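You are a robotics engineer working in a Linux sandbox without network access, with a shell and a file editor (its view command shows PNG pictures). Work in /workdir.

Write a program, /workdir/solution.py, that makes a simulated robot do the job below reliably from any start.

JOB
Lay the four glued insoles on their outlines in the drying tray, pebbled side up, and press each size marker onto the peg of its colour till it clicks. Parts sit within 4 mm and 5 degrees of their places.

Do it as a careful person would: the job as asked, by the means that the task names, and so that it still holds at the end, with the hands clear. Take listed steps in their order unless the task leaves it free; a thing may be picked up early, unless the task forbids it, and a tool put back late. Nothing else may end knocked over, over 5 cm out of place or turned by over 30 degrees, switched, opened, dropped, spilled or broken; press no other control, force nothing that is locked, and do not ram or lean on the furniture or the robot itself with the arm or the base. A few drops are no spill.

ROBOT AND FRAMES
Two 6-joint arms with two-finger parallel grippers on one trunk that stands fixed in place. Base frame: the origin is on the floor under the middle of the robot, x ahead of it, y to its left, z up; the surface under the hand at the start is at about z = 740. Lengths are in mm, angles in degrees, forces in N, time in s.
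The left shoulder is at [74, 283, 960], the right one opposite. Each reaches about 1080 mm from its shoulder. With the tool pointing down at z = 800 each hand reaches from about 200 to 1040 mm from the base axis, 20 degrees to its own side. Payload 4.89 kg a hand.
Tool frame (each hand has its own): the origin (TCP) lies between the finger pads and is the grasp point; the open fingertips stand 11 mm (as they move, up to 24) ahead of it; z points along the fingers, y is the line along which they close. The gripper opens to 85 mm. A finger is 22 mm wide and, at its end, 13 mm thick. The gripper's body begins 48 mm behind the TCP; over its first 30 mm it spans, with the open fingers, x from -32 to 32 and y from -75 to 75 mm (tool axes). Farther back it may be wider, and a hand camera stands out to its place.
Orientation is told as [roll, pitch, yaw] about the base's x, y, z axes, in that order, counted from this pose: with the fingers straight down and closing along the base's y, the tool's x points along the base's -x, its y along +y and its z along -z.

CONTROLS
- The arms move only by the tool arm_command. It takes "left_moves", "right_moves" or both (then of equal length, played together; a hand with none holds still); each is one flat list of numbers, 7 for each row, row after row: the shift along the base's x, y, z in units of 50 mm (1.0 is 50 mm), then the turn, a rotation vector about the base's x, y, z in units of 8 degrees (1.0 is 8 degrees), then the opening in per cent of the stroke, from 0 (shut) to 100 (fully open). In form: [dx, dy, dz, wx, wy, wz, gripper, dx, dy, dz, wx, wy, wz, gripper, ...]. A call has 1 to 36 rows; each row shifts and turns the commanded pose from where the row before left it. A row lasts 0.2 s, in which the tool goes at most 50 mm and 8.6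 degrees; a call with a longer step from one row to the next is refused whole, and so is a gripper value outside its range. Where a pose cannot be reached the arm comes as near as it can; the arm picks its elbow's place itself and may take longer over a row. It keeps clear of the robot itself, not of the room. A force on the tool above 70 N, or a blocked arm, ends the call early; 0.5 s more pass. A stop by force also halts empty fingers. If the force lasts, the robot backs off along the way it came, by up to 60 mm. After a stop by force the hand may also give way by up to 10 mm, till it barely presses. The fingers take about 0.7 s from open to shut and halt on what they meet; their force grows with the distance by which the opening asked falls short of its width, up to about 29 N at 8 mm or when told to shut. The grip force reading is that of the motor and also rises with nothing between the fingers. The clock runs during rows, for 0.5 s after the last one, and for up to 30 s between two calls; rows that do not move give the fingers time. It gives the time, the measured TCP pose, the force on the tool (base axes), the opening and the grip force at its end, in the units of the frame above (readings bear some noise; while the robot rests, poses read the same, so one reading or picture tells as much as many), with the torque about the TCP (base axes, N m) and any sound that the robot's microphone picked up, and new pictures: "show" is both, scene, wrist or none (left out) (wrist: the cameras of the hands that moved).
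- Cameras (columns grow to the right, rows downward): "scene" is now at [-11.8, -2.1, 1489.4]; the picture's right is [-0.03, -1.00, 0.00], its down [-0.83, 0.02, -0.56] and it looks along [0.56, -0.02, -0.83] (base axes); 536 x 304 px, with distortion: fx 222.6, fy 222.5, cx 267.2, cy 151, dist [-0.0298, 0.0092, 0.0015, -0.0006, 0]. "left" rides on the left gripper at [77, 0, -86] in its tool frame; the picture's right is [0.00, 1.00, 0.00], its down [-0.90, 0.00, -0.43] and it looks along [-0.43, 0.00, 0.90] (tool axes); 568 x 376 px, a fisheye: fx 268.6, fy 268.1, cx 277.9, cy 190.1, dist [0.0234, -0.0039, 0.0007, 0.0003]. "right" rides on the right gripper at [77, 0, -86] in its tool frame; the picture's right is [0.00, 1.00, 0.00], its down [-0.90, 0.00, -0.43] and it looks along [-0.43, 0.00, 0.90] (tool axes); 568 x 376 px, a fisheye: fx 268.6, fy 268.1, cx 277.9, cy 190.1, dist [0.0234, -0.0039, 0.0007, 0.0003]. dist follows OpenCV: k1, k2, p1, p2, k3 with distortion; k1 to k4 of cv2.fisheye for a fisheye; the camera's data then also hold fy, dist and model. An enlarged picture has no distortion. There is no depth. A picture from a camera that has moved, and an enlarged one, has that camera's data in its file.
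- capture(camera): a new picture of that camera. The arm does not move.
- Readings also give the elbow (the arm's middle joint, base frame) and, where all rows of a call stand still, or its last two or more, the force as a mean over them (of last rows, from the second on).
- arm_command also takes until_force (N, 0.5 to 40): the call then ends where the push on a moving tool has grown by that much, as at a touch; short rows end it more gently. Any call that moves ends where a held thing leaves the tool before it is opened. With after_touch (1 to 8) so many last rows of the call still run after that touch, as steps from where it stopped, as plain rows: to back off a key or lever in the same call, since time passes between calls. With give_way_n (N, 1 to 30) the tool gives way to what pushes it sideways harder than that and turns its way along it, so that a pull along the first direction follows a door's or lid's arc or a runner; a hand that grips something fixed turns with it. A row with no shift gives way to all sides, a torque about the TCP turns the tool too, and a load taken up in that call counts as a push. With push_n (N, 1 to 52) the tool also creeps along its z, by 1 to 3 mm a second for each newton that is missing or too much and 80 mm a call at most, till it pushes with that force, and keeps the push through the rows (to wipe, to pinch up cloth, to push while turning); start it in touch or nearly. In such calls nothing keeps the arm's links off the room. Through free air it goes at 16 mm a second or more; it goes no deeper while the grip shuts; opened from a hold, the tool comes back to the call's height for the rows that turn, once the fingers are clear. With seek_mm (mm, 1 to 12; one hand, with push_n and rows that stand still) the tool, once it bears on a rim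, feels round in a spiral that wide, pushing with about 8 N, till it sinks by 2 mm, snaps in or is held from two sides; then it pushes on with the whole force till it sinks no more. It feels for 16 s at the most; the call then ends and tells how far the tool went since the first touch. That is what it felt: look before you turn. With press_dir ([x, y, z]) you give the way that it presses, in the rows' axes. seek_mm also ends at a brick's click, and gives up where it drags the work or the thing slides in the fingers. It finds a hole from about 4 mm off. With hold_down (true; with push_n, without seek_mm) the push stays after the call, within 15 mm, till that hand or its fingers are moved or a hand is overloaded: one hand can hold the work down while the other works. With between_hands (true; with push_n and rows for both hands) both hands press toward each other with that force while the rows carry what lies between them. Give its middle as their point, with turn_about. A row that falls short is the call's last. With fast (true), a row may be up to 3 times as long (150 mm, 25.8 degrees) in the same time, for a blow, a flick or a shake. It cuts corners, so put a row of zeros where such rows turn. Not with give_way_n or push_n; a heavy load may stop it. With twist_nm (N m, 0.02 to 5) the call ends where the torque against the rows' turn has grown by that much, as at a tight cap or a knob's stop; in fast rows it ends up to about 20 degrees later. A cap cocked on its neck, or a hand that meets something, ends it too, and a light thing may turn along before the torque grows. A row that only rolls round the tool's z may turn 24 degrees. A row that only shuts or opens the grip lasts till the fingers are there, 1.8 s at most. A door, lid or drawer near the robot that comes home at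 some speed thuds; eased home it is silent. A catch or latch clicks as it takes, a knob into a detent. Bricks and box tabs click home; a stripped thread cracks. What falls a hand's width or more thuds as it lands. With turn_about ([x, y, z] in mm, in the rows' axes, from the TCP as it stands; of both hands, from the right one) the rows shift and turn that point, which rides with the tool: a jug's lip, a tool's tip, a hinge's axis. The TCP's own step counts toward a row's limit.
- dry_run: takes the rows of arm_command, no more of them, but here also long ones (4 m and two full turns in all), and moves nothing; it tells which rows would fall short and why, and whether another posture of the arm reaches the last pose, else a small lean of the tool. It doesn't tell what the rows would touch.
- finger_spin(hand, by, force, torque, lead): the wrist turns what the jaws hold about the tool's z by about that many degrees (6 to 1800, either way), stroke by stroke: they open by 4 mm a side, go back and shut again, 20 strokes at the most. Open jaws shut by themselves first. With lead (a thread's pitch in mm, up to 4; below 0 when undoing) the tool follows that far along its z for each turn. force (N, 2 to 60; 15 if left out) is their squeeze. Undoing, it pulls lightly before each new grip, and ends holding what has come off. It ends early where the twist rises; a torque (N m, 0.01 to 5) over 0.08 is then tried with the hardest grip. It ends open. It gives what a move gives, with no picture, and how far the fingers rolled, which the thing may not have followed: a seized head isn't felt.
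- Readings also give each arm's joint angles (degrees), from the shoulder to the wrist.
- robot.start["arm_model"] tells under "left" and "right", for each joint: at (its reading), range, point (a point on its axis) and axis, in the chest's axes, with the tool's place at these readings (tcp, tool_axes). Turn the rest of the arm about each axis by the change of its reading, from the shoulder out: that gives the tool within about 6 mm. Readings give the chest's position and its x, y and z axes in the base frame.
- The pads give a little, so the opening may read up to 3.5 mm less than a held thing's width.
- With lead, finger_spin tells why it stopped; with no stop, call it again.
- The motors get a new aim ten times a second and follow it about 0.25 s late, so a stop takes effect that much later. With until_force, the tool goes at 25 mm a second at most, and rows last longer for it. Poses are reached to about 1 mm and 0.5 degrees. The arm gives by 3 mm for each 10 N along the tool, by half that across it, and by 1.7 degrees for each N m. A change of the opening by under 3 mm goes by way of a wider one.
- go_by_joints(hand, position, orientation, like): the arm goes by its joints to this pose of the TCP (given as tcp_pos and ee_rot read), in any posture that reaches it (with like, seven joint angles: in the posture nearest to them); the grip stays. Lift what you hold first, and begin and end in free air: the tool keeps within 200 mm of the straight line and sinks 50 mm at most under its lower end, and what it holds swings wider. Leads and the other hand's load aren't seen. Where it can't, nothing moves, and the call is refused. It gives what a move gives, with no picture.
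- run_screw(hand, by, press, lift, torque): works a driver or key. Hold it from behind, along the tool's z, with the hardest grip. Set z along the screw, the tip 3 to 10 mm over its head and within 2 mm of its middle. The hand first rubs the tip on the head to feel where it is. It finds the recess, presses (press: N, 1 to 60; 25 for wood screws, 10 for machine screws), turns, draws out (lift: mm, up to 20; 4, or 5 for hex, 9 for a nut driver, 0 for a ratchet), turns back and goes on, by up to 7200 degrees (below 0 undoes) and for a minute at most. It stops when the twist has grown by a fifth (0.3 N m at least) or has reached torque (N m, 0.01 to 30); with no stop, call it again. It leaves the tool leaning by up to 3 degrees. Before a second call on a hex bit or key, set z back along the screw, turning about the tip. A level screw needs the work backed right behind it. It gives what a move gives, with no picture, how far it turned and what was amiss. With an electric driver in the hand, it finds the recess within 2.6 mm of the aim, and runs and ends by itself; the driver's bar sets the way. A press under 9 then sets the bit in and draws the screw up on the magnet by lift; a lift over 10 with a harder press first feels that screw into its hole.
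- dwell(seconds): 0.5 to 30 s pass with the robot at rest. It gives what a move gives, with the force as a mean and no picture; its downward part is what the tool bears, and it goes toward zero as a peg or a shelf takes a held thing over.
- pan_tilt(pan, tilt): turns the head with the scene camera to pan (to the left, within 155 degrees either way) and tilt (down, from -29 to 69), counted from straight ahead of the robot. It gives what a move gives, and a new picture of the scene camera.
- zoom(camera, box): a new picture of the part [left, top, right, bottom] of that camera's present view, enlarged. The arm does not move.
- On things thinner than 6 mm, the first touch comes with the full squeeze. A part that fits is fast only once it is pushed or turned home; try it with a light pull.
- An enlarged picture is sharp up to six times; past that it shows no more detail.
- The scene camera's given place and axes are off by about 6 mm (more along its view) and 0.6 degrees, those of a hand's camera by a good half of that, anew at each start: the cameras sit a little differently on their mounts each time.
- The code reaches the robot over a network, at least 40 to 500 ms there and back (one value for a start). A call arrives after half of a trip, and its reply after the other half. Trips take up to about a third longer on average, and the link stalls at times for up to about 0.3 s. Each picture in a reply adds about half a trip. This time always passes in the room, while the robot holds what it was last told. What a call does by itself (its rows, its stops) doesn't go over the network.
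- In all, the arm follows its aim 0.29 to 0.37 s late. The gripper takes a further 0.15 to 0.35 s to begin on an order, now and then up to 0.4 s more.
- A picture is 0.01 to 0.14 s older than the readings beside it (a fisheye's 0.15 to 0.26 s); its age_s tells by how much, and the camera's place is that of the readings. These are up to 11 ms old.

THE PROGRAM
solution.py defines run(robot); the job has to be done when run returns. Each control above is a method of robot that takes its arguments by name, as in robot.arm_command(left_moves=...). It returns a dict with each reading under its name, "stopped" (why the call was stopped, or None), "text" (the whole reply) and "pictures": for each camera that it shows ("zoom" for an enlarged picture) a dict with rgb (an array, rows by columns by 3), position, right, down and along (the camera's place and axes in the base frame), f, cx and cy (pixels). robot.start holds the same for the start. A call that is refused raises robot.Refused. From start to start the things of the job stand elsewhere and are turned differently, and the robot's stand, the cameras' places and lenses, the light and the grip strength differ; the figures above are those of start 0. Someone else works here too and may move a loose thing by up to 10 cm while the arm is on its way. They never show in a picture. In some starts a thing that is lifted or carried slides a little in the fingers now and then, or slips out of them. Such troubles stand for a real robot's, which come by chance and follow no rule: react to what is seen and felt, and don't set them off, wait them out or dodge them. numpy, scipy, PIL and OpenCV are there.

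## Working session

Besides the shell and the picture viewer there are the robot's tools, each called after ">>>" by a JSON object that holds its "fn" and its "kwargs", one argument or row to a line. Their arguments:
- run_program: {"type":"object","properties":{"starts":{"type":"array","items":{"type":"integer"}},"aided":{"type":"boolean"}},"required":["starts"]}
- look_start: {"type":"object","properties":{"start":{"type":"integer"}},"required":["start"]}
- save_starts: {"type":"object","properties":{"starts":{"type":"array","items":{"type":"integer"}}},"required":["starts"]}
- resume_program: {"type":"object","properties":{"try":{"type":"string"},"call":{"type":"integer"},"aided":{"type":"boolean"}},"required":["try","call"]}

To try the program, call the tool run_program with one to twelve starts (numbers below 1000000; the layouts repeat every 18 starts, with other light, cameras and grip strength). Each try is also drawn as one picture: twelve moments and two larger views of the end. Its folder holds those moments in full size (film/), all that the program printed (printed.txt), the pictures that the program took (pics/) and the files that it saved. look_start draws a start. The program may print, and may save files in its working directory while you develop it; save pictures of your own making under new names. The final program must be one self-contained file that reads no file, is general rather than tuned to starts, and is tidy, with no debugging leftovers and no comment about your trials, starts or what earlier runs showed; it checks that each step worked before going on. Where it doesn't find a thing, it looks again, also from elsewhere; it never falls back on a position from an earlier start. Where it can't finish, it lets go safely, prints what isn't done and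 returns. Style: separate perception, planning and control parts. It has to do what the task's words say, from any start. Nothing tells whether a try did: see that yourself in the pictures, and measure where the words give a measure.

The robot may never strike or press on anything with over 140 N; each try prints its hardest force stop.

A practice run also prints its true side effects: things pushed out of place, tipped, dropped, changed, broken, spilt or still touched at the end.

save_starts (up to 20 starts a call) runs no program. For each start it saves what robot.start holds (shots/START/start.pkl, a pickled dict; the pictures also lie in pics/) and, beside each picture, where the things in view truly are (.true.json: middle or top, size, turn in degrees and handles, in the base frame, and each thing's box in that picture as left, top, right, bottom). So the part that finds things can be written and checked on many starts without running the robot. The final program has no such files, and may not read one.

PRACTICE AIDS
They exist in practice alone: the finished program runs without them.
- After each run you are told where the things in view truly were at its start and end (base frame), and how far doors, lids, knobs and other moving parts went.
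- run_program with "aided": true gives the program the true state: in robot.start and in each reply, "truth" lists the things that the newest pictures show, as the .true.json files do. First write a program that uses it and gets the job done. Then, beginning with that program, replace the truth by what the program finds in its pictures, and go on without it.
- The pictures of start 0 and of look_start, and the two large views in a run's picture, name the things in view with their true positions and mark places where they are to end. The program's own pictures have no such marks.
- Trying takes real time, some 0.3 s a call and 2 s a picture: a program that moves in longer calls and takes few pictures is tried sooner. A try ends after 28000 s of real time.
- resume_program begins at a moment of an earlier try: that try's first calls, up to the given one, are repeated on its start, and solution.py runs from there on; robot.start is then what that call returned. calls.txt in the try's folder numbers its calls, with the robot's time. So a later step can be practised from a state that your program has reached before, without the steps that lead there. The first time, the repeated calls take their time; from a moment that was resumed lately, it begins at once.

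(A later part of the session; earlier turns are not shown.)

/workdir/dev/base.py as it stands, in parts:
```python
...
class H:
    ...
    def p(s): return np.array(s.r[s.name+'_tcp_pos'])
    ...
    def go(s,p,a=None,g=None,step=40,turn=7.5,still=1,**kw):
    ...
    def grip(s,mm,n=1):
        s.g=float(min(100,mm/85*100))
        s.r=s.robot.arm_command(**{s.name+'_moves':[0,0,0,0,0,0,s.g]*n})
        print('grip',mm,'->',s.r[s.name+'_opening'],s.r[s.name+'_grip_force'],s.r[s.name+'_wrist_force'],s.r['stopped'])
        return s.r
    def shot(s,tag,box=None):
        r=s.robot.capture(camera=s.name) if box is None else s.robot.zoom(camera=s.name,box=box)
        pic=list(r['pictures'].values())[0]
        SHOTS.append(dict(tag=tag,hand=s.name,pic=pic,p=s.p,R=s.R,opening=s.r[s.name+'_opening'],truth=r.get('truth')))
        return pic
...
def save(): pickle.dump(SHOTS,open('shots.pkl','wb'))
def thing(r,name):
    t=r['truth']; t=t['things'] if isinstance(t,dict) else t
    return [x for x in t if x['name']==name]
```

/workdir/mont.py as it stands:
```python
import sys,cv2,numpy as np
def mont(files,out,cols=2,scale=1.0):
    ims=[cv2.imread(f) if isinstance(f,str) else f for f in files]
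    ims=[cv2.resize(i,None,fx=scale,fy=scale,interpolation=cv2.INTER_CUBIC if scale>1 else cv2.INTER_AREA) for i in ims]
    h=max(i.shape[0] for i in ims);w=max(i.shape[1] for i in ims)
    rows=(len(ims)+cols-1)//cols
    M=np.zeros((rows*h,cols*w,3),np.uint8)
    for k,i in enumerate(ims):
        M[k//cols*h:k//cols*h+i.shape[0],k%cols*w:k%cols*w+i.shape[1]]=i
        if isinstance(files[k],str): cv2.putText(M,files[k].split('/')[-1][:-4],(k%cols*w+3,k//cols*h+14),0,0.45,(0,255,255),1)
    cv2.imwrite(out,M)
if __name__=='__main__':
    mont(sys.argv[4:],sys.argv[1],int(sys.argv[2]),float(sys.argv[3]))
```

>>> {"fn": "run_program", "kwargs": {
  "starts": [0],
  "aided": true
}}

```text
start 0: the program ran to its end; ended at 80 s after 45 calls; force stops 0; side effects: none; picture: runs/005_start0/film.png
truly, at the start (base frame, mm): drying tray middle [538.0, -197.0, 753.0], turned -89.0 degrees; small left insole middle [527.0, 284.0, 764.0], turned -92.0 degrees; small right insole middle [535.0, 80.0, 764.0], turned -91.0 degrees; large left insole middle [531.0, 182.0, 764.0], turned -88.0 degrees; large right insole middle [531.0, 390.0, 764.0], turned -89.0 degrees; size marker middle [339.0, 93.0, 751.0], turned -127.0 degrees; size marker middle [382.0, 275.0, 759.0], turned 70.0 degrees; sample label middle [683.0, 605.0, 815.0], turned -90.0 degrees; insole board middle [515.0, 235.0, 750.0], turned -90.0 degrees; label feeder middle [721.0, 604.0, 777.0], turned -90.0 degrees; drying tray leaflet middle [835.0, 9.0, 873.0], turned -83.0 degrees; orange-banded insole pair middle [582.0, 619.0, 749.0], turned -178.0 degrees; green-banded insole pair middle [488.0, 620.0, 749.0], turned 178.0 degrees
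truly, at the end (base frame, mm): drying tray middle [538.0, -197.0, 753.0], turned -89.0 degrees; small left insole middle [527.0, 284.0, 764.0], turned -92.0 degrees; small right insole middle [536.0, -137.0, 757.0], turned -90.0 degrees; large left insole middle [531.0, 182.0, 764.0], turned -88.0 degrees; large right insole middle [531.0, 390.0, 764.0], turned -89.0 degrees; size marker middle [339.0, 93.0, 751.0], turned -127.0 degrees; size marker middle [382.0, 275.0, 759.0], turned 70.0 degrees; sample label middle [683.0, 605.0, 815.0], turned -90.0 degrees; insole board middle [515.0, 235.0, 750.0], turned -90.0 degrees; drying tray leaflet middle [835.0, 9.0, 873.0], turned -83.0 degrees; label feeder middle [721.0, 604.0, 777.0], turned -90.0 degrees; orange-banded insole pair middle [582.0, 619.0, 749.0], turned -178.0 degrees; green-banded insole pair middle [488.0, 620.0, 749.0], turned 178.0 degrees; yellow duster middle [500.0, -574.0, 754.0]
 -0.04]
right_opening: 51.3
right_grip_force: 28.8
right_joint angles: [36.4, 36.5, 0.0, 93.3, 129.6, 90.1, 41.8]
right_elbow: [257.9, -264.4, 1301.5]
right joints allow a turn 
right go [ 507.9 -143.4  808. ] [-3.7  0.   0. ] -> [ 508.7 -143.8  809.5] [0.0, 0.2, -3.6] F [0.3, 0.1, 0.9] open 51.3 28.8 q [16.9, 22.1, 0.0, 118.2, 140.1, 89.9, 20.5]
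right go [ 507.2 -143.   806.5] [-3.7  0.   0. ] -> [ 507.5 -143.6  807.5] [0.0, 0.2, -3.6] F [0.2, 0.1, -0.6] open 51.3 29.2 q [16.9, 22.3, 0.0, 118.4, 140.5, 89.9, 20.5]
right go [ 507.6 -142.9  807. ] [-3.7  0.   0. ] -> [ 507.5 -143.6  807.6] [0.0, 0.2, -3.6] F [0.5, 0.4, -0.1] open 51.3 28.7 q [16.9, 22.3, 0.0, 118.4, 140.5, 89.9, 20.5]
[{'name': 'small right insole', 'centre': [536.0, -140.0, 793.0], 'size': [71.0, 210.0, 9.0], 'yaw': -90.0, 'tilt': 0, 'foot_top_z': [788.0, 798.0]}]
right go [ 507.6 -142.9  787. ] [-3.7  0.   0. ] -> [ 507.7 -143.6  787.3] [0.0, 0.2, -3.6] F [0.8, 0.1, -0.1] open 51.3 28.0 q [16.9, 24.7, 0.0, 119.0, 143.6, 89.9, 20.5]
STOPPED stopped in row 6 (right hand): the force on the tool changed by as much as was asked; the commanded pose now lies on the row's line, as far along as the tool got
right go [ 507.6 -142.9  765. ] [-3.7  0.   0. ] -> [ 507.6 -142.8  775.9] [0.0, 0.2, -3.6] F [0.1, -0.6, 0.4] open 51.3 28.7 q [17.0, 26.2, 0.0, 119.3, 145.3, 89.9, 20.6]
t: 72.6
left_tcp_pos: [678.0, 346.4, 1033.4]
left_ee_rot: [0.0, 0.0, 0.0]
left_wrist_force: [0.5, 0.2, -0.9]
left_wrist_torque: [0.03, -0.01, -0.01]
left_opening: 85.2
left_grip_force: 0.1
left_joint angles: [-5.7, 17.3, 0.0, 86.1, 103.4, 90.0, -5.7]
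left_elbow: [185.1, 427.2, 1363.5]
right_tcp_pos: [507.6, -142.8, 775.9]
right_ee_rot: [0.0, 0.2, -3.6]
right_wrist_force: [0.1, -0.6, 0.4]
right_wrist_torque: [0.03, 0.01, 0.03]
right_opening: 51.3
right_grip_force: 28.7
right_joint angles: [17.0, 26.2, 0.0, 119.3, 145.3, 89.9, 20.6]
right_elbow: [235.3, -360.3, 1340.5]
right joints allow a turn about the tool's z of: [150.0, -190.0]
chest position: [0.1, -0.0, 960.2]
chest axes: [[1.0, 0.0, 0.0], [0.0, 1.0, 0.0], [0.0, 0.0, 1.0]]
head pan, tilt: [-1.6, 56.1]
stopped in row 6 (right hand): the force on the tool changed by as much as was asked; the commanded pose now lies on the row's line, as far along as the tool got
grip 64 -> 64.9 0.1 [-0.9, 0.2, -0.4] None
right go [ 507.6 -142.8  875.9] [-3.7  0.   0. ] -> [ 507.8 -142.3  875.3] [0.0, 0.2, -3.6] F [0.4, 0.8, -0.1] open 64.9 0.1 q [17.0, 15.1, 0.0, 115.1, 130.0, 89.9, 20.6]
```

```bash
cd /workdir; grep -E "touch|^right go|^grip|^\[" runs/005_start0/printed.txt | cut -c1-210 | head -42; python3 -c "
import pickle,sys
from mont import mont
import glob
S=pickle.load(open('runs/005_start0/shots.pkl','rb'))
for s in S: print(s['tag'],s['p'],[(t['centre'],t['yaw'],t['tilt'],t['foot_top_z']) for t in s['truth'] if t['name']=='small right insole'])
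mont([S[i]['pic']['rgb'][...,::-1] for i in (1,2,3,4,5,6,7,8,9)],'pics/a.png',3)"
```

```text
right go [ 720 -330  900] [0. 0. 0.] -> [ 720.6 -328.7  898.6] [0.0, 0.0, 0.0] F [-0.1, 0.3, 0.7] open 85.5 0.1 q [-3.7, 29.6, 0.0, 89.2, 118.7, 90.0, -3.7]
right go [ 720 -330  775] [0. 0. 0.] -> [ 718.9 -329.3  773.5] [0.0, 0.1, 0.0] F [-0.1, 1.1, 0.3] open 0.0 23.5 q [-3.8, 39.4, 0.0, 94.6, 134.0, 90.0, -3.8]
right go [ 720 -330  745] [0. 0. 0.] -> [ 719.2 -329.3  763.8] [0.0, 0.1, 0.0] F [0.2, 0.4, 1.4] open 0.0 23.0 q [-3.8, 40.4, 0.0, 94.7, 135.0, 90.0, -3.8]
  touch 0 [719.1, -329.3, 763.8] [-0.05, -0.07, 0.06]
right go [ 720 -330  775] [0. 0. 0.] -> [ 720.1 -330.3  775.2] [0.0, 0.1, 0.0] F [0.0, -0.6, -0.4] open 23.9 0.1 q [-3.9, 39.4, 0.0, 94.4, 133.6, 90.0, -3.9]
right go [ 720 -330  745] [0. 0. 0.] -> [ 720.5 -330.3  764.1] [0.0, 0.1, 0.0] F [-0.9, 0.0, 1.3] open 23.9 0.5 q [-3.9, 40.5, 0.0, 94.5, 134.9, 90.0, -3.9]
  touch 24 [720.5, -330.3, 764.1] [-0.25, -0.07, 0.2]
right go [ 720 -330  775] [0. 0. 0.] -> [ 720.6 -330.4  775. ] [0.0, 0.1, 0.0] F [-0.2, -0.8, -0.6] open 52.0 0.0 q [-3.9, 39.5, 0.0, 94.3, 133.7, 90.0, -3.9]
right go [ 720 -330  745] [0. 0. 0.] -> [ 720.2 -330.4  760.6] [0.0, 0.1, 0.0] F [0.1, -0.4, 1.4] open 52.0 0.1 q [-3.9, 40.8, 0.0, 94.6, 135.3, 90.0, -3.9]
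  touch 52 [720.1, -330.5, 760.6] [0.11, 0.17, 0.16]
right go [ 720 -330  775] [0. 0. 0.] -> [ 720.6 -329.2  775.8] [0.0, 0.1, 0.0] F [0.9, 0.6, -0.4] open 61.8 0.1 q [-3.8, 39.4, 0.0, 94.3, 133.6, 90.0, -3.8]
right go [ 720 -330  745] [0. 0. 0.] -> [ 719.4 -330.   758.5] [0.0, 0.1, 0.0] F [0.4, 1.0, 1.2] open 61.8 0.1 q [-3.9, 40.9, 0.0, 94.8, 135.6, 90.0, -3.9]
  touch 62 [719.3, -330.0, 758.5] [0.04, 0.26, 0.71]
right go [ 720 -330  775] [0. 0. 0.] -> [ 720.3 -330.1  775.4] [0.0, 0.1, 0.0] F [-0.1, -0.5, 0.2] open 71.9 0.0 q [-3.9, 39.4, 0.0, 94.3, 133.6, 90.0, -3.9]
right go [ 720 -330  745] [0. 0. 0.] -> [ 720.4 -330.6  755.5] [0.0, 0.1, 0.0] F [0.2, -0.8, 0.9] open 71.9 0.6 q [-3.9, 41.3, 0.0, 94.7, 135.9, 90.0, -3.9]
  touch 72 [720.3, -330.6, 755.5] [-0.2, -0.16, 0.51]
right go [ 720 -330  775] [0. 0. 0.] -> [ 719.9 -330.2  775.8] [0.0, 0.1, 0.0] F [0.2, 0.3, -0.3] open 84.9 0.0 q [-3.8, 39.3, 0.0, 94.4, 133.6, 90.0, -3.9]
right go [ 720 -330  745] [0. 0. 0.] -> [ 720.  -330.   750.9] [0.0, 0.1, 0.0] F [0.9, 0.7, 0.4] open 84.9 0.0 q [-3.8, 41.7, 0.0, 94.8, 136.4, 90.0, -3.9]
  touch 85 [720.0, -330.0, 750.9] [0.06, -0.01, 0.42]
right go [ 720 -330  850] [0. 0. 0.] -> [ 720.7 -330.3  850.4] [0.0, 0.0, 0.0] F [0.5, 0.7, -0.2] open 84.9 0.0 q [-3.9, 33.0, 0.0, 91.8, 124.8, 90.0, -3.9]
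right go [507.9  76.1 850. ] [-5.5  0.   0. ] -> [507.4  76.2 848.2] [-0.1, 0.0, -5.4] F [-0.5, -0.1, 0.5] open 70.0 0.0 q [36.4, 33.4, 0.0, 91.6, 124.8, 90.1, 41.8]
right go [507.9  76.1 800. ] [-5.5  0.   0. ] -> [508.6  76.  798.8] [-0.1, 0.0, -5.3] F [-0.5, 0.4, 0.6] open 70.0 0.0 q [36.3, 37.5, 0.0, 93.3, 130.7, 90.1, 41.7]
right go [507.3  76.1 801.2] [-5.5  0.   0. ] -> [507.8  75.8 800.2] [-0.1, 0.0, -5.3] F [1.3, 0.3, 0.3] open 70.0 0.1 q [36.4, 37.3, 0.0, 93.4, 130.6, 90.1, 41.7]
right go [507.3  76.1 779.2] [-5.5  0.   0. ] -> [506.5  76.7 778.4] [-0.1, 0.0, -5.3] F [-0.1, 0.6, -0.6] open 70.0 0.1 q [36.5, 39.3, 0.0, 93.9, 133.1, 90.1, 41.8]
grip 0 -> 51.3 28.9 [1.0, -0.9, -0.9] None
right go [507.3  76.1 809.2] [-5.5  0.   0. ] -> [506.6  75.6 809. ] [-0.1, 0.0, -5.4] F [-0.4, -0.8, 0.4] open 51.3 28.8 q [36.4, 36.5, 0.0, 93.3, 129.6, 90.1, 41.8]
[{'name': 'small right insole', 'centre': [535.0, 79.0, 795.0], 'size': [71.0, 210.0, 9.0], 'yaw': -91.0, 'tilt': 0, 'foot_top_z': [790.0, 799.0]}] t: 58.9
right go [ 507.9 -143.4  808. ] [-3.7  0.   0. ] -> [ 508.7 -143.8  809.5] [0.0, 0.2, -3.6] F [0.3, 0.1, 0.9] open 51.3 28.8 q [16.9, 22.1, 0.0, 118.2, 140.1, 89.9, 20.5]
right go [ 507.2 -143.   806.5] [-3.7  0.   0. ] -> [ 507.5 -143.6  807.5] [0.0, 0.2, -3.6] F [0.2, 0.1, -0.6] open 51.3 29.2 q [16.9, 22.3, 0.0, 118.4, 140.5, 89.9, 20.5]
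right go [ 507.6 -142.9  807. ] [-3.7  0.   0. ] -> [ 507.5 -143.6  807.6] [0.0, 0.2, -3.6] F [0.5, 0.4, -0.1] open 51.3 28.7 q [16.9, 22.3, 0.0, 118.4, 140.5, 89.9, 20.5]
[{'name': 'small right insole', 'centre': [536.0, -140.0, 793.0], 'size': [71.0, 210.0, 9.0], 'yaw': -90.0, 'tilt': 0, 'foot_top_z': [788.0, 798.0]}]
right go [ 507.6 -142.9  787. ] [-3.7  0.   0. ] -> [ 507.7 -143.6  787.3] [0.0, 0.2, -3.6] F [0.8, 0.1, -0.1] open 51.3 28.0 q [16.9, 24.7, 0.0, 119.0, 143.6, 89.9, 20.5]
right go [ 507.6 -142.9  765. ] [-3.7  0.   0. ] -> [ 507.6 -142.8  775.9] [0.0, 0.2, -3.6] F [0.1, -0.6, 0.4] open 51.3 28.7 q [17.0, 26.2, 0.0, 119.3, 145.3, 89.9, 20.6]
grip 64 -> 64.9 0.1 [-0.9, 0.2, -0.4] None
right go [ 507.6 -142.8  875.9] [-3.7  0.   0. ] -> [ 507.8 -142.3  875.3] [0.0, 0.2, -3.6] F [0.4, 0.8, -0.1] open 64.9 0.1 q [17.0, 15.1, 0.0, 115.1, 130.0, 89.9, 20.6]
pre [507.4  76.2 848.2] [([535.0, 80.0, 764.0], -91.0, 0, [760.0, 769.0])]
pre [507.8  75.8 800.2] [([535.0, 80.0, 764.0], -91.0, 0, [760.0, 769.0])]
pre [506.5  76.7 778.4] [([535.0, 80.0, 764.0], -91.0, 0, [760.0, 769.0])]
held [506.6  76.7 778.6] [([535.0, 80.0, 764.0], -91.0, 0, [760.0, 769.0])]
held [506.6  75.6 809. ] [([535.0, 79.0, 795.0], -91.0, 0, [790.0, 799.0])]
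held [ 507.5 -143.6  807.6] [([536.0, -140.0, 793.0], -90.0, 0, [788.0, 798.0])]
held [ 507.7 -143.6  787.3] [([536.0, -140.0, 773.0], -90.0, 0, [768.0, 778.0])]
held [ 507.6 -142.8  775.9] [([536.0, -139.0, 762.0], -90.0, 0, [757.0, 767.0])]
rel [ 507.5 -142.7  775.9] [([536.0, -137.0, 757.0], -90.0, 0, [753.0, 762.0])]
rel [ 507.8 -142.3  875.3] [([536.0, -137.0, 757.0], -90.0, 0, [753.0, 762.0])]
```

View /workdir/pics/a.png

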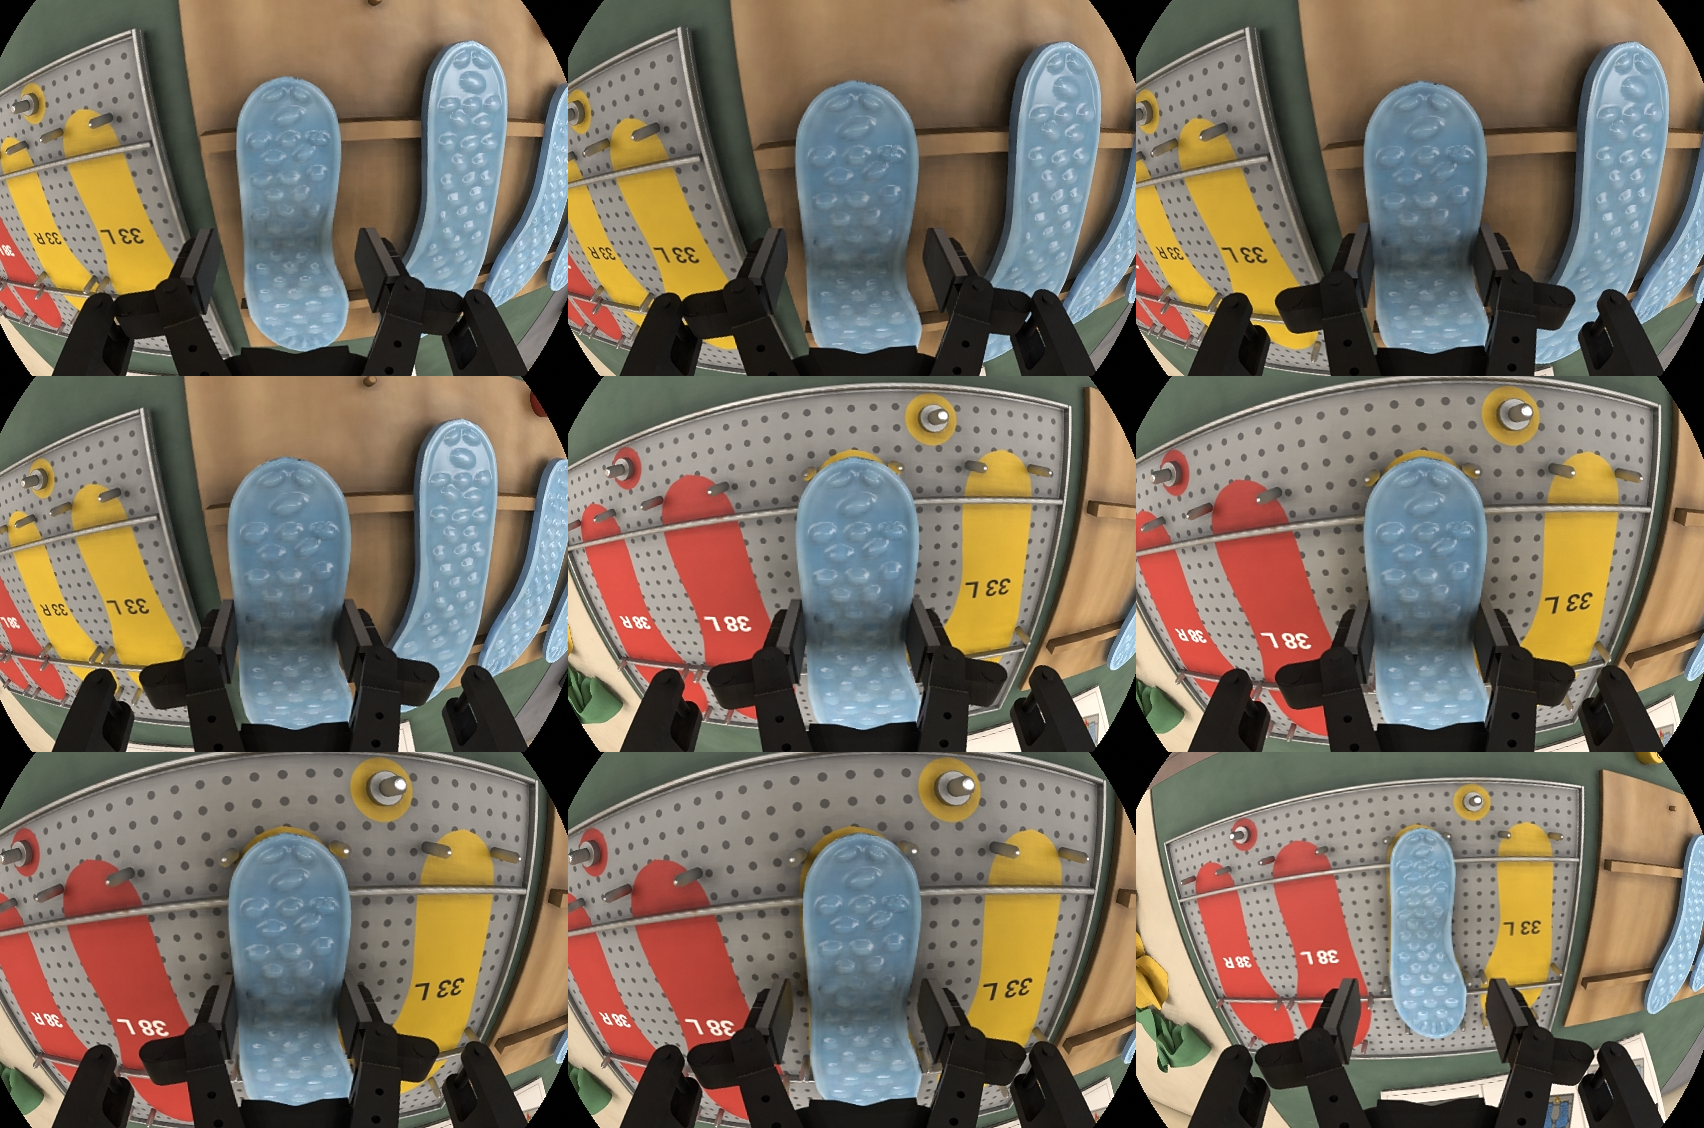

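```bash
cd /workdir/dev; cat > e3.py <<'E'
def l2w(xy,c,yaw):
    co,si=np.cos(np.radians(yaw)),np.sin(np.radians(yaw))
    return np.array([c[0]+co*xy[0]-si*xy[1],c[1]+si*xy[0]+co*xy[1]])
def settle(R,p,a):
    R.go(p,a)
    for i in range(2):
        e=np.array(p)-R.p
        if np.linalg.norm(e)<.5:break
        R.go(R.c+e,a)
def extra(r): return {k:v for k,v in r.items() if not k.startswith(('left','right','chest','head','truth','pictures','text'))}, r['text'].split('\n')[-2:]
def run(robot):
    R=H(robot,'right')
    if abs(thing(robot.start,'drying tray')[0]['centre'][0]-538)<1:
        R.go([339,93,850],(0,0),g=50)
        settle(R,[339,93,800],(0,0));R.shot('m')
        R.go(R.c-(0,0,32),step=8);R.shot('m')
        R.grip(0);R.shot('m')
        R.go(R.c+(0,0,50),step=8);R.shot('m',[200,150,360,310])
        t=l2w((-104.1,-125),(538.5,-197.3),-89.2)
        settle(R,[*t,800],(0,0));R.shot('m');print(thing(robot.capture(camera='right'),'size marker'))
        R.go(R.c-(0,0,8),step=4);R.shot('m')
        for i in range(22):
            r=R.go(R.c-(0,0,1),still=2);print('   ',r['right_mean force'],extra(r))
            if r['right_mean force'][2]>32:break
        R.shot('m');print(thing(robot.capture(camera='right'),'size marker'))
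        R.go(R.c+(0,0,R.p[2]-R.c[2]),still=2)
        for i in range(3):
            r=R.go(R.c+(0,0,1),still=2);print('   ',r['right_mean force'],extra(r))
        R.grip(36);R.go(R.c+(0,0,50));R.shot('m')
    else:
        R.go([500,-100,1000],(0,0))
        robot.zoom(camera='scene',box=[150,150,290,210])
        for m in thing(robot.start,'size marker'):
            if m['tilt']>5:
                c=np.array(m['centre'])
                for d,a in (((0,0,90),(0,0)),((0,0,90),(80,0)),((0,0,90),(160,0))):
                    R.go(c+d,a);R.shot('m',[218,95,338,215])
    save()
E
cat base.py e3.py > ../solution.py
```

```text
(no output)
```

>>> {"fn": "run_program", "kwargs": {
  "starts": [0,1,8],
  "aided": true
}}

```text
start 0: the program ran to its end; ended at 81 s after 49 calls; force stops 0; side effects: none; picture: runs/006_start0/film.png
truly, at the start (base frame, mm): drying tray middle [538.0, -197.0, 753.0], turned -89.0 degrees; small left insole middle [527.0, 284.0, 764.0], turned -92.0 degrees; small right insole middle [535.0, 80.0, 764.0], turned -91.0 degrees; large left insole middle [531.0, 182.0, 764.0], turned -88.0 degrees; large right insole middle [531.0, 390.0, 764.0], turned -89.0 degrees; size marker middle [339.0, 93.0, 751.0], turned -127.0 degrees; size marker middle [382.0, 275.0, 759.0], turned 70.0 degrees; sample label middle [683.0, 605.0, 815.0], turned -90.0 degrees; insole board middle [515.0, 235.0, 750.0], turned -90.0 degrees; label feeder middle [721.0, 604.0, 777.0], turned -90.0 degrees; drying tray leaflet middle [835.0, 9.0, 873.0], turned -83.0 degrees; orange-banded insole pair middle [582.0, 619.0, 749.0], turned -178.0 degrees; green-banded insole pair middle [488.0, 620.0, 749.0], turned 178.0 degrees
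truly, at the end (base frame, mm): drying tray middle [538.0, -197.0, 753.0], turned -89.0 degrees; small left insole middle [527.0, 284.0, 764.0], turned -92.0 degrees; small right insole middle [535.0, 80.0, 764.0], turned -91.0 degrees; large left insole middle [531.0, 182.0, 764.0], turned -88.0 degrees; large right insole middle [531.0, 390.0, 764.0], turned -89.0 degrees; size marker middle [412.0, -95.0, 763.0], turned -133.0 degrees; size marker middle [382.0, 275.0, 759.0], turned 70.0 degrees; sample label middle [683.0, 605.0, 815.0], turned -90.0 degrees; insole board middle [515.0, 235.0, 750.0], turned -90.0 degrees; label feeder middle [721.0, 604.0, 777.0], turned -90.0 degrees; orange-banded insole pair middle [582.0, 619.0, 749.0], turned -178.0 degrees; drying tray leaflet middle [835.0, 9.0, 873.0], turned -83.0 degrees; green-banded insole pair middle [488.0, 620.0, 749.0], turned 178.0 degrees
1, 90.3, 26.6]
    [-1.21, -5.89, 16.93] ({'stopped': None, 't': 63.5}, ['chest axes: [[1.0, 0.0, 0.0003], [0.0, 1.0, 0.0001], [-0.0003, -0.0001, 1.0]]', 'head pan, tilt: [-1.6, 56.1]'])
right go [411.7 -94.  770.9] [0. 0. 0.] -> [411.7 -94.9 776.7] [-0.2, -0.3, 0.0] F [-0.6, -5.1, 16.9] open 24.5 29.5 q [26.6, 21.9, 0.0, 127.2, 149.2, 90.3, 26.6]
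    [-1.16, -5.96, 17.48] ({'stopped': None, 't': 65.2}, ['chest axes: [[1.0, 0.0, 0.0003], [0.0, 1.0, 0.0001], [-0.0003, -0.0001, 1.0]]', 'head pan, tilt: [-1.6, 56.1]'])
right go [411.7 -94.  769.9] [0. 0. 0.] -> [411.8 -95.  775.5] [-0.3, -0.2, 0.0] F [-1.3, -8.2, 16.7] open 23.7 28.7 q [26.7, 22.0, 0.0, 127.1, 149.2, 90.4, 26.7]
    [-1.09, -8.54, 17.06] ({'stopped': None, 't': 67.0}, ['chest axes: [[1.0, 0.0, 0.0003], [0.0, 1.0, 0.0001], [-0.0003, -0.0001, 1.0]]', 'head pan, tilt: [-1.6, 56.1]'])
[{'name': 'size marker', 'centre': [412.0, -95.0, 763.0], 'size': [24.0, 24.0, 22.0], 'yaw': -133.0, 'tilt': 0, 'foot_top_z': [752.0, 774.0]}, {'name': 'size marker', 'centre': [382.0, 275.0, 759.0], 'size': [24.0, 24.0, 22.0], 'yaw': 70.0, 'tilt': 0, 'foot_top_z': [748.0, 770.0]}]
right go [411.7 -94.  775.5] [0. 0. 0.] -> [411.9 -95.  775.3] [-0.3, -0.2, 0.0] F [2.3, -6.3, 3.2] open 23.7 28.7 q [26.7, 22.0, 0.0, 127.2, 149.2, 90.4, 26.7]
right go [411.7 -94.  776.5] [0. 0. 0.] -> [411.9 -95.  775.4] [-0.3, -0.2, 0.0] F [2.7, -6.3, -0.5] open 23.7 28.5 q [26.7, 22.0, 0.0, 127.2, 149.2, 90.4, 26.7]
    [2.59, -6.49, 0.46] ({'stopped': None, 't': 72.0}, ['chest axes: [[1.0, 0.0, -0.0001], [0.0, 1.0, 0.0001], [0.0001, -0.0001, 1.0]]', 'head pan, tilt: [-1.6, 56.1]'])
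right go [411.7 -94.  777.5] [0. 0. 0.] -> [411.9 -95.  775.4] [-0.3, -0.2, 0.0] F [2.7, -6.2, -3.0] open 23.7 28.6 q [26.7, 22.0, 0.0, 127.2, 149.2, 90.3, 26.7]
    [3.14, -6.35, -2.22] ({'stopped': None, 't': 73.8}, ['chest axes: [[1.0, 0.0, -0.0001], [0.0, 1.0, 0.0001], [0.0001, -0.0001, 1.0]]', 'head pan, tilt: [-1.6, 56.1]'])
right go [411.7 -94.  778.5] [0. 0. 0.] -> [411.9 -95.  775.4] [-0.1, -0.2, 0.0] F [2.9, -3.1, -4.8] open 23.7 29.3 q [26.6, 22.0, 0.0, 127.3, 149.4, 90.2, 26.6]
    [3.91, -3.03, -5.49] ({'stopped': None, 't': 75.7}, ['chest axes: [[1.0, 0.0, -0.0002], [0.0, 1.0, 0.0001], [0.0002, -0.0001, 1.0]]', 'head pan, tilt: [-1.6, 56.1]'])
grip 36 -> 36.8 0.1 [-0.3, -0.5, -1.0] None
right go [411.7 -94.  828.5] [0. 0. 0.] -> [410.8 -94.1 826.2] [0.1, 0.1, 0.0] F [0.3, 0.6, 0.2] open 36.8 0.0 q [26.6, 15.0, 0.0, 125.4, 140.4, 89.9, 26.6]

start 1: the program ran to its end; ended at 27 s after 14 calls; force stops 0; side effects: none; picture: runs/006_start1/film.png
truly, at the start (base frame, mm): drying tray middle [574.0, -305.0, 753.0], turned -90.0 degrees; small left insole middle [577.0, 184.0, 764.0], turned -92.0 degrees; small right insole middle [585.0, -20.0, 764.0], turned -91.0 degrees; large left insole middle [581.0, 82.0, 764.0], turned -88.0 degrees; large right insole middle [581.0, 290.0, 764.0], turned -89.0 degrees; size marker middle [408.0, -69.0, 755.0], turned -167.0 degrees; size marker middle [402.0, 146.0, 752.0], turned -91.0 degrees; sample label middle [733.0, 505.0, 815.0], turned -90.0 degrees; label feeder middle [771.0, 504.0, 777.0], turned -90.0 degrees; orange-banded insole pair middle [632.0, 519.0, 749.0], turned -178.0 degrees; insole board middle [565.0, 135.0, 750.0], turned -90.0 degrees; green-banded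 insole pair middle [538.0, 520.0, 749.0], turned 178.0 degrees; yellow-banded insole pair middle [444.0, 519.0, 749.0], turned -177.0 degrees
truly, at the end (base frame, mm): drying tray middle [574.0, -305.0, 753.0], turned -90.0 degrees; small left insole middle [577.0, 184.0, 764.0], turned -92.0 degrees; small right insole middle [585.0, -20.0, 764.0], turned -91.0 degrees; large left insole middle [581.0, 82.0, 764.0], turned -88.0 degrees; large right insole middle [581.0, 290.0, 764.0], turned -89.0 degrees; size marker middle [408.0, -69.0, 755.0], turned -167.0 degrees; size marker middle [402.0, 146.0, 752.0], turned -91.0 degrees; insole board middle [565.0, 135.0, 750.0], turned -90.0 degrees; sample label middle [733.0, 505.0, 815.0], turned -90.0 degrees; label feeder middle [771.0, 504.0, 777.0], turned -90.0 degrees; orange-banded insole pair middle [632.0, 519.0, 749.0], turned -178.0 degrees; yellow-banded insole pair middle [444.0, 519.0, 749.0], turned -177.0 degrees; green-banded insole pair middle [538.0, 520.0, 749.0], turned 178.0 degrees
right go [ 500 -100 1000] [0. 0. 0.] -> [ 497.9  -98.8 1000.4] [0.0, 0.0, 0.0] F [-0.4, 0.3, -0.2] open 85.2 0.0 q [22.0, 8.1, 0.0, 102.6, 110.7, 90.0, 22.0]
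right go [408. -69. 845.] [0. 0. 0.] -> [407.2 -67.9 842.7] [0.0, 0.0, 0.0] F [-0.3, -0.5, 0.1] open 85.2 0.0 q [29.7, 14.8, 0.0, 122.1, 136.9, 90.0, 29.7]
right go [408. -69. 845.] [80.  0.  0.] -> [408.6 -69.8 845.1] [0.1, 0.0, 80.1] F [0.3, -0.3, 0.3] open 85.2 0.0 q [29.4, 14.4, 0.0, 122.0, 136.4, 89.9, -50.8]
right go [408. -69. 845.] [160.   0.   0.] -> [408.2 -68.7 845.1] [0.2, -0.1, 160.1] F [0.0, 0.3, 0.0] open 85.2 0.1 q [29.6, 14.6, 0.0, 121.9, 136.2, 90.1, -130.5]
right go [402. 146. 842.] [0. 0. 0.] -> [400.8 146.3 842.4] [-0.1, 0.2, 0.2] F [-0.5, 0.8, -0.4] open 85.2 0.1 q [47.2, 33.0, 0.0, 93.2, 126.0, 90.0, 47.0]
right go [402. 146. 842.] [80.  0.  0.] -> [401.2 146.4 843.3] [0.0, 0.2, 79.8] F [0.5, 0.3, -0.8] open 85.2 0.1 q [47.3, 33.0, 0.0, 93.1, 126.0, 90.1, -32.5]
right go [402. 146. 842.] [160.   0.   0.] -> [401.8 147.1 843.4] [0.1, 0.2, 159.8] F [-0.5, -0.3, -0.3] open 85.2 0.1 q [47.3, 33.0, 0.0, 93.0, 126.0, 90.2, -112.5]

start 8: the program ran to its end; ended at 15 s after 8 calls; force stops 0; side effects: none; picture: runs/006_start8/film.png
truly, at the start (base frame, mm): drying tray middle [516.0, -320.0, 753.0], turned -94.0 degrees; small left insole middle [556.0, 169.0, 764.0], turned -92.0 degrees; small right insole middle [565.0, -36.0, 764.0], turned -91.0 degrees; large left insole middle [560.0, 67.0, 764.0], turned -88.0 degrees; large right insole middle [560.0, 275.0, 764.0], turned -89.0 degrees; size marker middle [415.0, 200.0, 759.0], turned 154.0 degrees; size marker middle [380.0, 246.0, 752.0], turned 92.0 degrees; insole board middle [544.0, 120.0, 750.0], turned -90.0 degrees; sample label middle [683.0, 505.0, 815.0], turned -90.0 degrees; label feeder middle [721.0, 505.0, 777.0], turned -90.0 degrees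; drying tray leaflet middle [849.0, -115.0, 873.0], turned -102.0 degrees; orange-banded insole pair middle [582.0, 520.0, 749.0], turned -178.0 degrees; green-banded insole pair middle [488.0, 520.0, 749.0], turned 178.0 degrees; green buffing cloth middle [665.0, -682.0, 762.0]; yellow duster middle [501.0, -674.0, 754.0]
truly, at the end (base frame, mm): drying tray middle [516.0, -320.0, 753.0], turned -94.0 degrees; small left insole middle [556.0, 169.0, 764.0], turned -92.0 degrees; small right insole middle [565.0, -36.0, 764.0], turned -91.0 degrees; large left insole middle [560.0, 67.0, 764.0], turned -88.0 degrees; large right insole middle [560.0, 275.0, 764.0], turned -89.0 degrees; size marker middle [415.0, 200.0, 759.0], turned 154.0 degrees; size marker middle [380.0, 246.0, 752.0], turned 92.0 degrees; insole board middle [544.0, 120.0, 750.0], turned -90.0 degrees; yellow-banded insole pair middle [394.0, 520.0, 749.0], turned -177.0 degrees; green-banded insole pair middle [488.0, 520.0, 749.0], turned 178.0 degrees; sample label middle [683.0, 505.0, 815.0], turned -90.0 degrees; label feeder middle [721.0, 505.0, 777.0], turned -90.0 degrees; orange-banded insole pair middle [582.0, 520.0, 749.0], turned -178.0 degrees; drying tray leaflet middle [849.0, -115.0, 873.0], turned -102.0 degrees
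right go [ 500 -100 1000] [0. 0. 0.] -> [ 499.3 -101.  1000.7] [0.0, 0.0, 0.0] F [1.0, -0.2, 0.4] open 85.4 0.1 q [21.7, 8.0, 0.0, 102.6, 110.6, 90.1, 21.7]
right go [380. 246. 842.] [0. 0. 0.] -> [381.  244.7 844.3] [0.0, 0.0, 0.0] F [-0.1, 0.1, 0.0] open 85.4 0.1 q [53.8, 41.8, 0.0, 77.3, 119.1, 90.0, 53.7]
right go [380. 246. 842.] [80.  0.  0.] -> [379.7 245.4 842.5] [0.1, 0.0, 79.8] F [0.2, -1.2, 0.7] open 85.4 0.2 q [53.9, 41.9, 0.0, 77.4, 119.3, 89.9, -26.0]
right go [380. 246. 842.] [160.   0.   0.] -> [379.5 245.3 842.1] [0.2, -0.1, 160.2] F [0.8, -0.1, 0.5] open 85.4 0.1 q [53.9, 42.0, 0.0, 77.1, 118.9, 90.0, -106.3]
```

```bash
cd /workdir; ls runs; cut -c1-260 runs/006_start0/printed.txt | sed -e "s/{'stopped': None, //" -e "s/'chest axes.*//" | tail -n +6 | cut -c1-135
```

```text
002_start1
003_start0
004_start0
005_start0
006_start0
006_start1
006_start8
grip 0 -> 24.5 29.2 [-0.2, -0.2, 0.5] None
right go [338.8  91.9 820.3] [0. 0. 0.] -> [338.3  92.6 819.3] [0.0, 0.0, 0.0] F [0.3, -0.2, 0.4] open 24.5 28.6 q [48.2, 26.8, 0.0, 10
right go [412.1 -95.  800. ] [0. 0. 0.] -> [412.2 -96.5 800.6] [0.0, 0.0, 0.0] F [0.9, 0.0, 0.8] open 24.5 28.7 q [26.3, 18.4, 0.0, 126
right go [411.9 -93.4 799.4] [0. 0. 0.] -> [412.3 -94.4 799.5] [0.0, 0.0, 0.0] F [-0.7, 0.1, -0.5] open 24.5 28.7 q [26.5, 18.6, 0.0, 1
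right go [411.7 -94.  799.9] [0. 0. 0.] -> [411.8 -94.4 800.3] [0.0, 0.0, 0.0] F [0.3, 0.3, -0.5] open 24.5 28.6 q [26.6, 18.5, 0.0, 12
[{'name': 'size marker', 'centre': [412.0, -94.0, 782.0], 'size': [24.0, 24.0, 22.0], 'yaw': -128.0, 'tilt': 0, 'foot_top_z': [771.0, 7
right go [411.7 -94.  791.9] [0. 0. 0.] -> [411.4 -94.  792.2] [-0.1, -0.1, 0.0] F [0.9, -1.0, 1.1] open 24.5 28.9 q [26.7, 19.6, 0.0, 
right go [411.7 -94.  790.9] [0. 0. 0.] -> [411.5 -94.3 791.8] [-0.1, 0.0, 0.0] F [0.9, -1.5, 1.7] open 24.5 29.5 q [26.6, 19.7, 0.0, 1
    [0.47, -1.03, 1.73] ('t': 29.8}, [
right go [411.7 -94.  789.9] [0. 0. 0.] -> [411.4 -94.6 789.6] [0.0, 0.0, 0.0] F [0.9, -1.5, -0.3] open 24.5 28.8 q [26.6, 19.9, 0.0, 1
    [0.59, -0.61, 0.03] ('t': 31.6}, [
right go [411.7 -94.  788.9] [0. 0. 0.] -> [411.4 -94.6 788.9] [-0.2, 0.0, 0.0] F [-0.6, -2.8, 0.6] open 24.5 29.3 q [26.7, 20.1, 0.0, 
    [-0.03, -3.14, 1.11] ('t': 33.4}, [
right go [411.7 -94.  787.9] [0. 0. 0.] -> [411.9 -94.7 787.9] [-0.2, 0.0, 0.0] F [0.5, -4.9, 0.5] open 24.5 28.6 q [26.7, 20.2, 0.0, 1
    [-0.16, -3.71, 1.28] ('t': 35.1}, [
right go [411.7 -94.  786.9] [0. 0. 0.] -> [411.4 -94.9 785.8] [0.0, 0.0, 0.0] F [-0.5, -1.0, 0.2] open 24.5 28.2 q [26.5, 20.5, 0.0, 1
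    [0.33, -1.28, 0.33] ('t': 36.9}, [
right go [411.7 -94.  785.9] [0. 0. 0.] -> [411.5 -94.7 785.1] [-0.2, 0.0, 0.0] F [0.0, -2.9, 0.8] open 24.5 28.6 q [26.6, 20.6, 0.0, 1
    [-0.23, -2.93, 1.0] ('t': 38.6}, [
right go [411.7 -94.  784.9] [0. 0. 0.] -> [411.4 -94.9 783.9] [0.0, 0.0, 0.0] F [-0.7, -0.7, -0.4] open 24.5 28.9 q [26.5, 20.8, 0.0, 
    [0.04, -1.07, 0.61] ('t': 40.4}, [
right go [411.7 -94.  783.9] [0. 0. 0.] -> [411.4 -94.9 783.8] [0.0, 0.0, 0.0] F [-0.2, -0.7, -0.3] open 24.5 28.9 q [26.5, 20.8, 0.0, 
    [-0.25, -0.56, 0.14] ('t': 42.1}, [
right go [411.7 -94.  782.9] [0. 0. 0.] -> [411.5 -94.6 782.4] [-0.2, 0.0, 0.0] F [-0.3, -3.5, 2.2] open 24.5 28.5 q [26.6, 21.0, 0.0, 
    [-0.48, -3.61, 1.81] ('t': 44.0}, [
right go [411.7 -94.  781.9] [0. 0. 0.] -> [411.5 -94.6 782.4] [-0.2, 0.0, 0.0] F [-0.3, -3.9, 2.3] open 24.5 29.5 q [26.6, 21.0, 0.0, 
    [-0.21, -3.56, 1.95] ('t': 45.8}, [
right go [411.7 -94.  780.9] [0. 0. 0.] -> [411.4 -95.  781.2] [0.1, 0.0, 0.0] F [-0.8, -3.2, 3.9] open 24.5 29.5 q [26.5, 21.1, 0.0, 1
    [-0.95, -2.73, 3.45] ('t': 47.6, 'heard': 'snap'}, ['head pan, tilt: [-1.6, 56.1]', 'heard: snap'])
right go [411.7 -94.  779.9] [0. 0. 0.] -> [411.4 -95.  781.2] [0.0, 0.0, 0.0] F [-1.8, -4.8, 6.8] open 24.5 28.7 q [26.5, 21.1, 0.0, 1
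    [-1.77, -4.64, 5.59] ('t': 49.4}, [
right go [411.7 -94.  778.9] [0. 0. 0.] -> [411.3 -94.9 781.2] [-0.1, 0.0, 0.0] F [-2.3, -4.7, 8.7] open 24.5 28.5 q [26.5, 21.1, 0.0, 
    [-2.26, -4.71, 8.37] ('t': 51.1}, [
right go [411.7 -94.  777.9] [0. 0. 0.] -> [411.3 -94.9 781.2] [-0.1, 0.0, 0.0] F [-3.3, -6.1, 11.3] open 24.5 28.6 q [26.5, 21.1, 0.0,
    [-2.88, -5.34, 11.19] ('t': 52.9}, [
right go [411.7 -94.  776.9] [0. 0. 0.] -> [411.2 -94.9 781.2] [-0.2, 0.0, 0.0] F [-3.0, -6.5, 13.9] open 24.5 28.5 q [26.6, 21.1, 0.0,
    [-3.85, -5.52, 14.0] ('t': 54.7}, [
right go [411.7 -94.  775.9] [0. 0. 0.] -> [411.2 -94.9 781.1] [-0.2, -0.1, 0.0] F [-3.9, -6.3, 17.7] open 24.5 28.7 q [26.6, 21.2, 0.0
    [-3.79, -6.02, 16.73] ('t': 56.5}, [
right go [411.7 -94.  774.9] [0. 0. 0.] -> [411.8 -95.  780.1] [-0.4, -0.1, 0.0] F [-4.0, -9.2, 16.7] open 24.5 29.0 q [26.7, 21.4, 0.0
    [-3.71, -8.58, 17.18] ('t': 58.2}, [
right go [411.7 -94.  773.9] [0. 0. 0.] -> [411.8 -95.  779.9] [-0.2, -0.2, 0.0] F [-1.1, -6.7, 17.2] open 24.5 29.0 q [26.6, 21.4, 0.0
    [-1.31, -6.21, 16.61] ('t': 60.0}, [
right go [411.7 -94.  772.9] [0. 0. 0.] -> [411.5 -95.  778.5] [-0.2, -0.3, 0.0] F [-1.4, -5.4, 17.7] open 24.5 28.7 q [26.6, 21.5, 0.0
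    [-1.32, -6.09, 17.32] ('t': 61.7}, [
right go [411.7 -94.  771.9] [0. 0. 0.] -> [412.  -95.1 777.2] [-0.2, -0.3, 0.0] F [-0.6, -6.0, 17.7] open 24.5 28.3 q [26.6, 21.7, 0.0
    [-1.21, -5.89, 16.93] ('t': 63.5}, [
right go [411.7 -94.  770.9] [0. 0. 0.] -> [411.7 -94.9 776.7] [-0.2, -0.3, 0.0] F [-0.6, -5.1, 16.9] open 24.5 29.5 q [26.6, 21.9, 0.0
    [-1.16, -5.96, 17.48] ('t': 65.2}, [
right go [411.7 -94.  769.9] [0. 0. 0.] -> [411.8 -95.  775.5] [-0.3, -0.2, 0.0] F [-1.3, -8.2, 16.7] open 23.7 28.7 q [26.7, 22.0, 0.0
    [-1.09, -8.54, 17.06] ('t': 67.0}, [
[{'name': 'size marker', 'centre': [412.0, -95.0, 763.0], 'size': [24.0, 24.0, 22.0], 'yaw': -133.0, 'tilt': 0, 'foot_top_z': [752.0, 7
right go [411.7 -94.  775.5] [0. 0. 0.] -> [411.9 -95.  775.3] [-0.3, -0.2, 0.0] F [2.3, -6.3, 3.2] open 23.7 28.7 q [26.7, 22.0, 0.0, 
right go [411.7 -94.  776.5] [0. 0. 0.] -> [411.9 -95.  775.4] [-0.3, -0.2, 0.0] F [2.7, -6.3, -0.5] open 23.7 28.5 q [26.7, 22.0, 0.0,
    [2.59, -6.49, 0.46] ('t': 72.0}, [
right go [411.7 -94.  777.5] [0. 0. 0.] -> [411.9 -95.  775.4] [-0.3, -0.2, 0.0] F [2.7, -6.2, -3.0] open 23.7 28.6 q [26.7, 22.0, 0.0,
    [3.14, -6.35, -2.22] ('t': 73.8}, [
right go [411.7 -94.  778.5] [0. 0. 0.] -> [411.9 -95.  775.4] [-0.1, -0.2, 0.0] F [2.9, -3.1, -4.8] open 23.7 29.3 q [26.6, 22.0, 0.0,
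    [3.91, -3.03, -5.49] ('t': 75.7}, [
grip 36 -> 36.8 0.1 [-0.3, -0.5, -1.0] None
right go [411.7 -94.  828.5] [0. 0. 0.] -> [410.8 -94.1 826.2] [0.1, 0.1, 0.0] F [0.3, 0.6, 0.2] open 36.8 0.0 q [26.6, 15.0, 0.0, 125.
```

```bash
cd /workdir; python3 -c "
import pickle,sys,cv2
from mont import mont
S=sum([pickle.load(open(f'runs/006_start{s}/shots.pkl','rb')) for s in (1,8,0)],[])
mont([cv2.resize(s['pic']['rgb'][...,::-1],None,fx=.7,fy=.7,interpolation=cv2.INTER_AREA) for s in S[:16]],'pics/a.png',4)"
```

```text
(no output)
```

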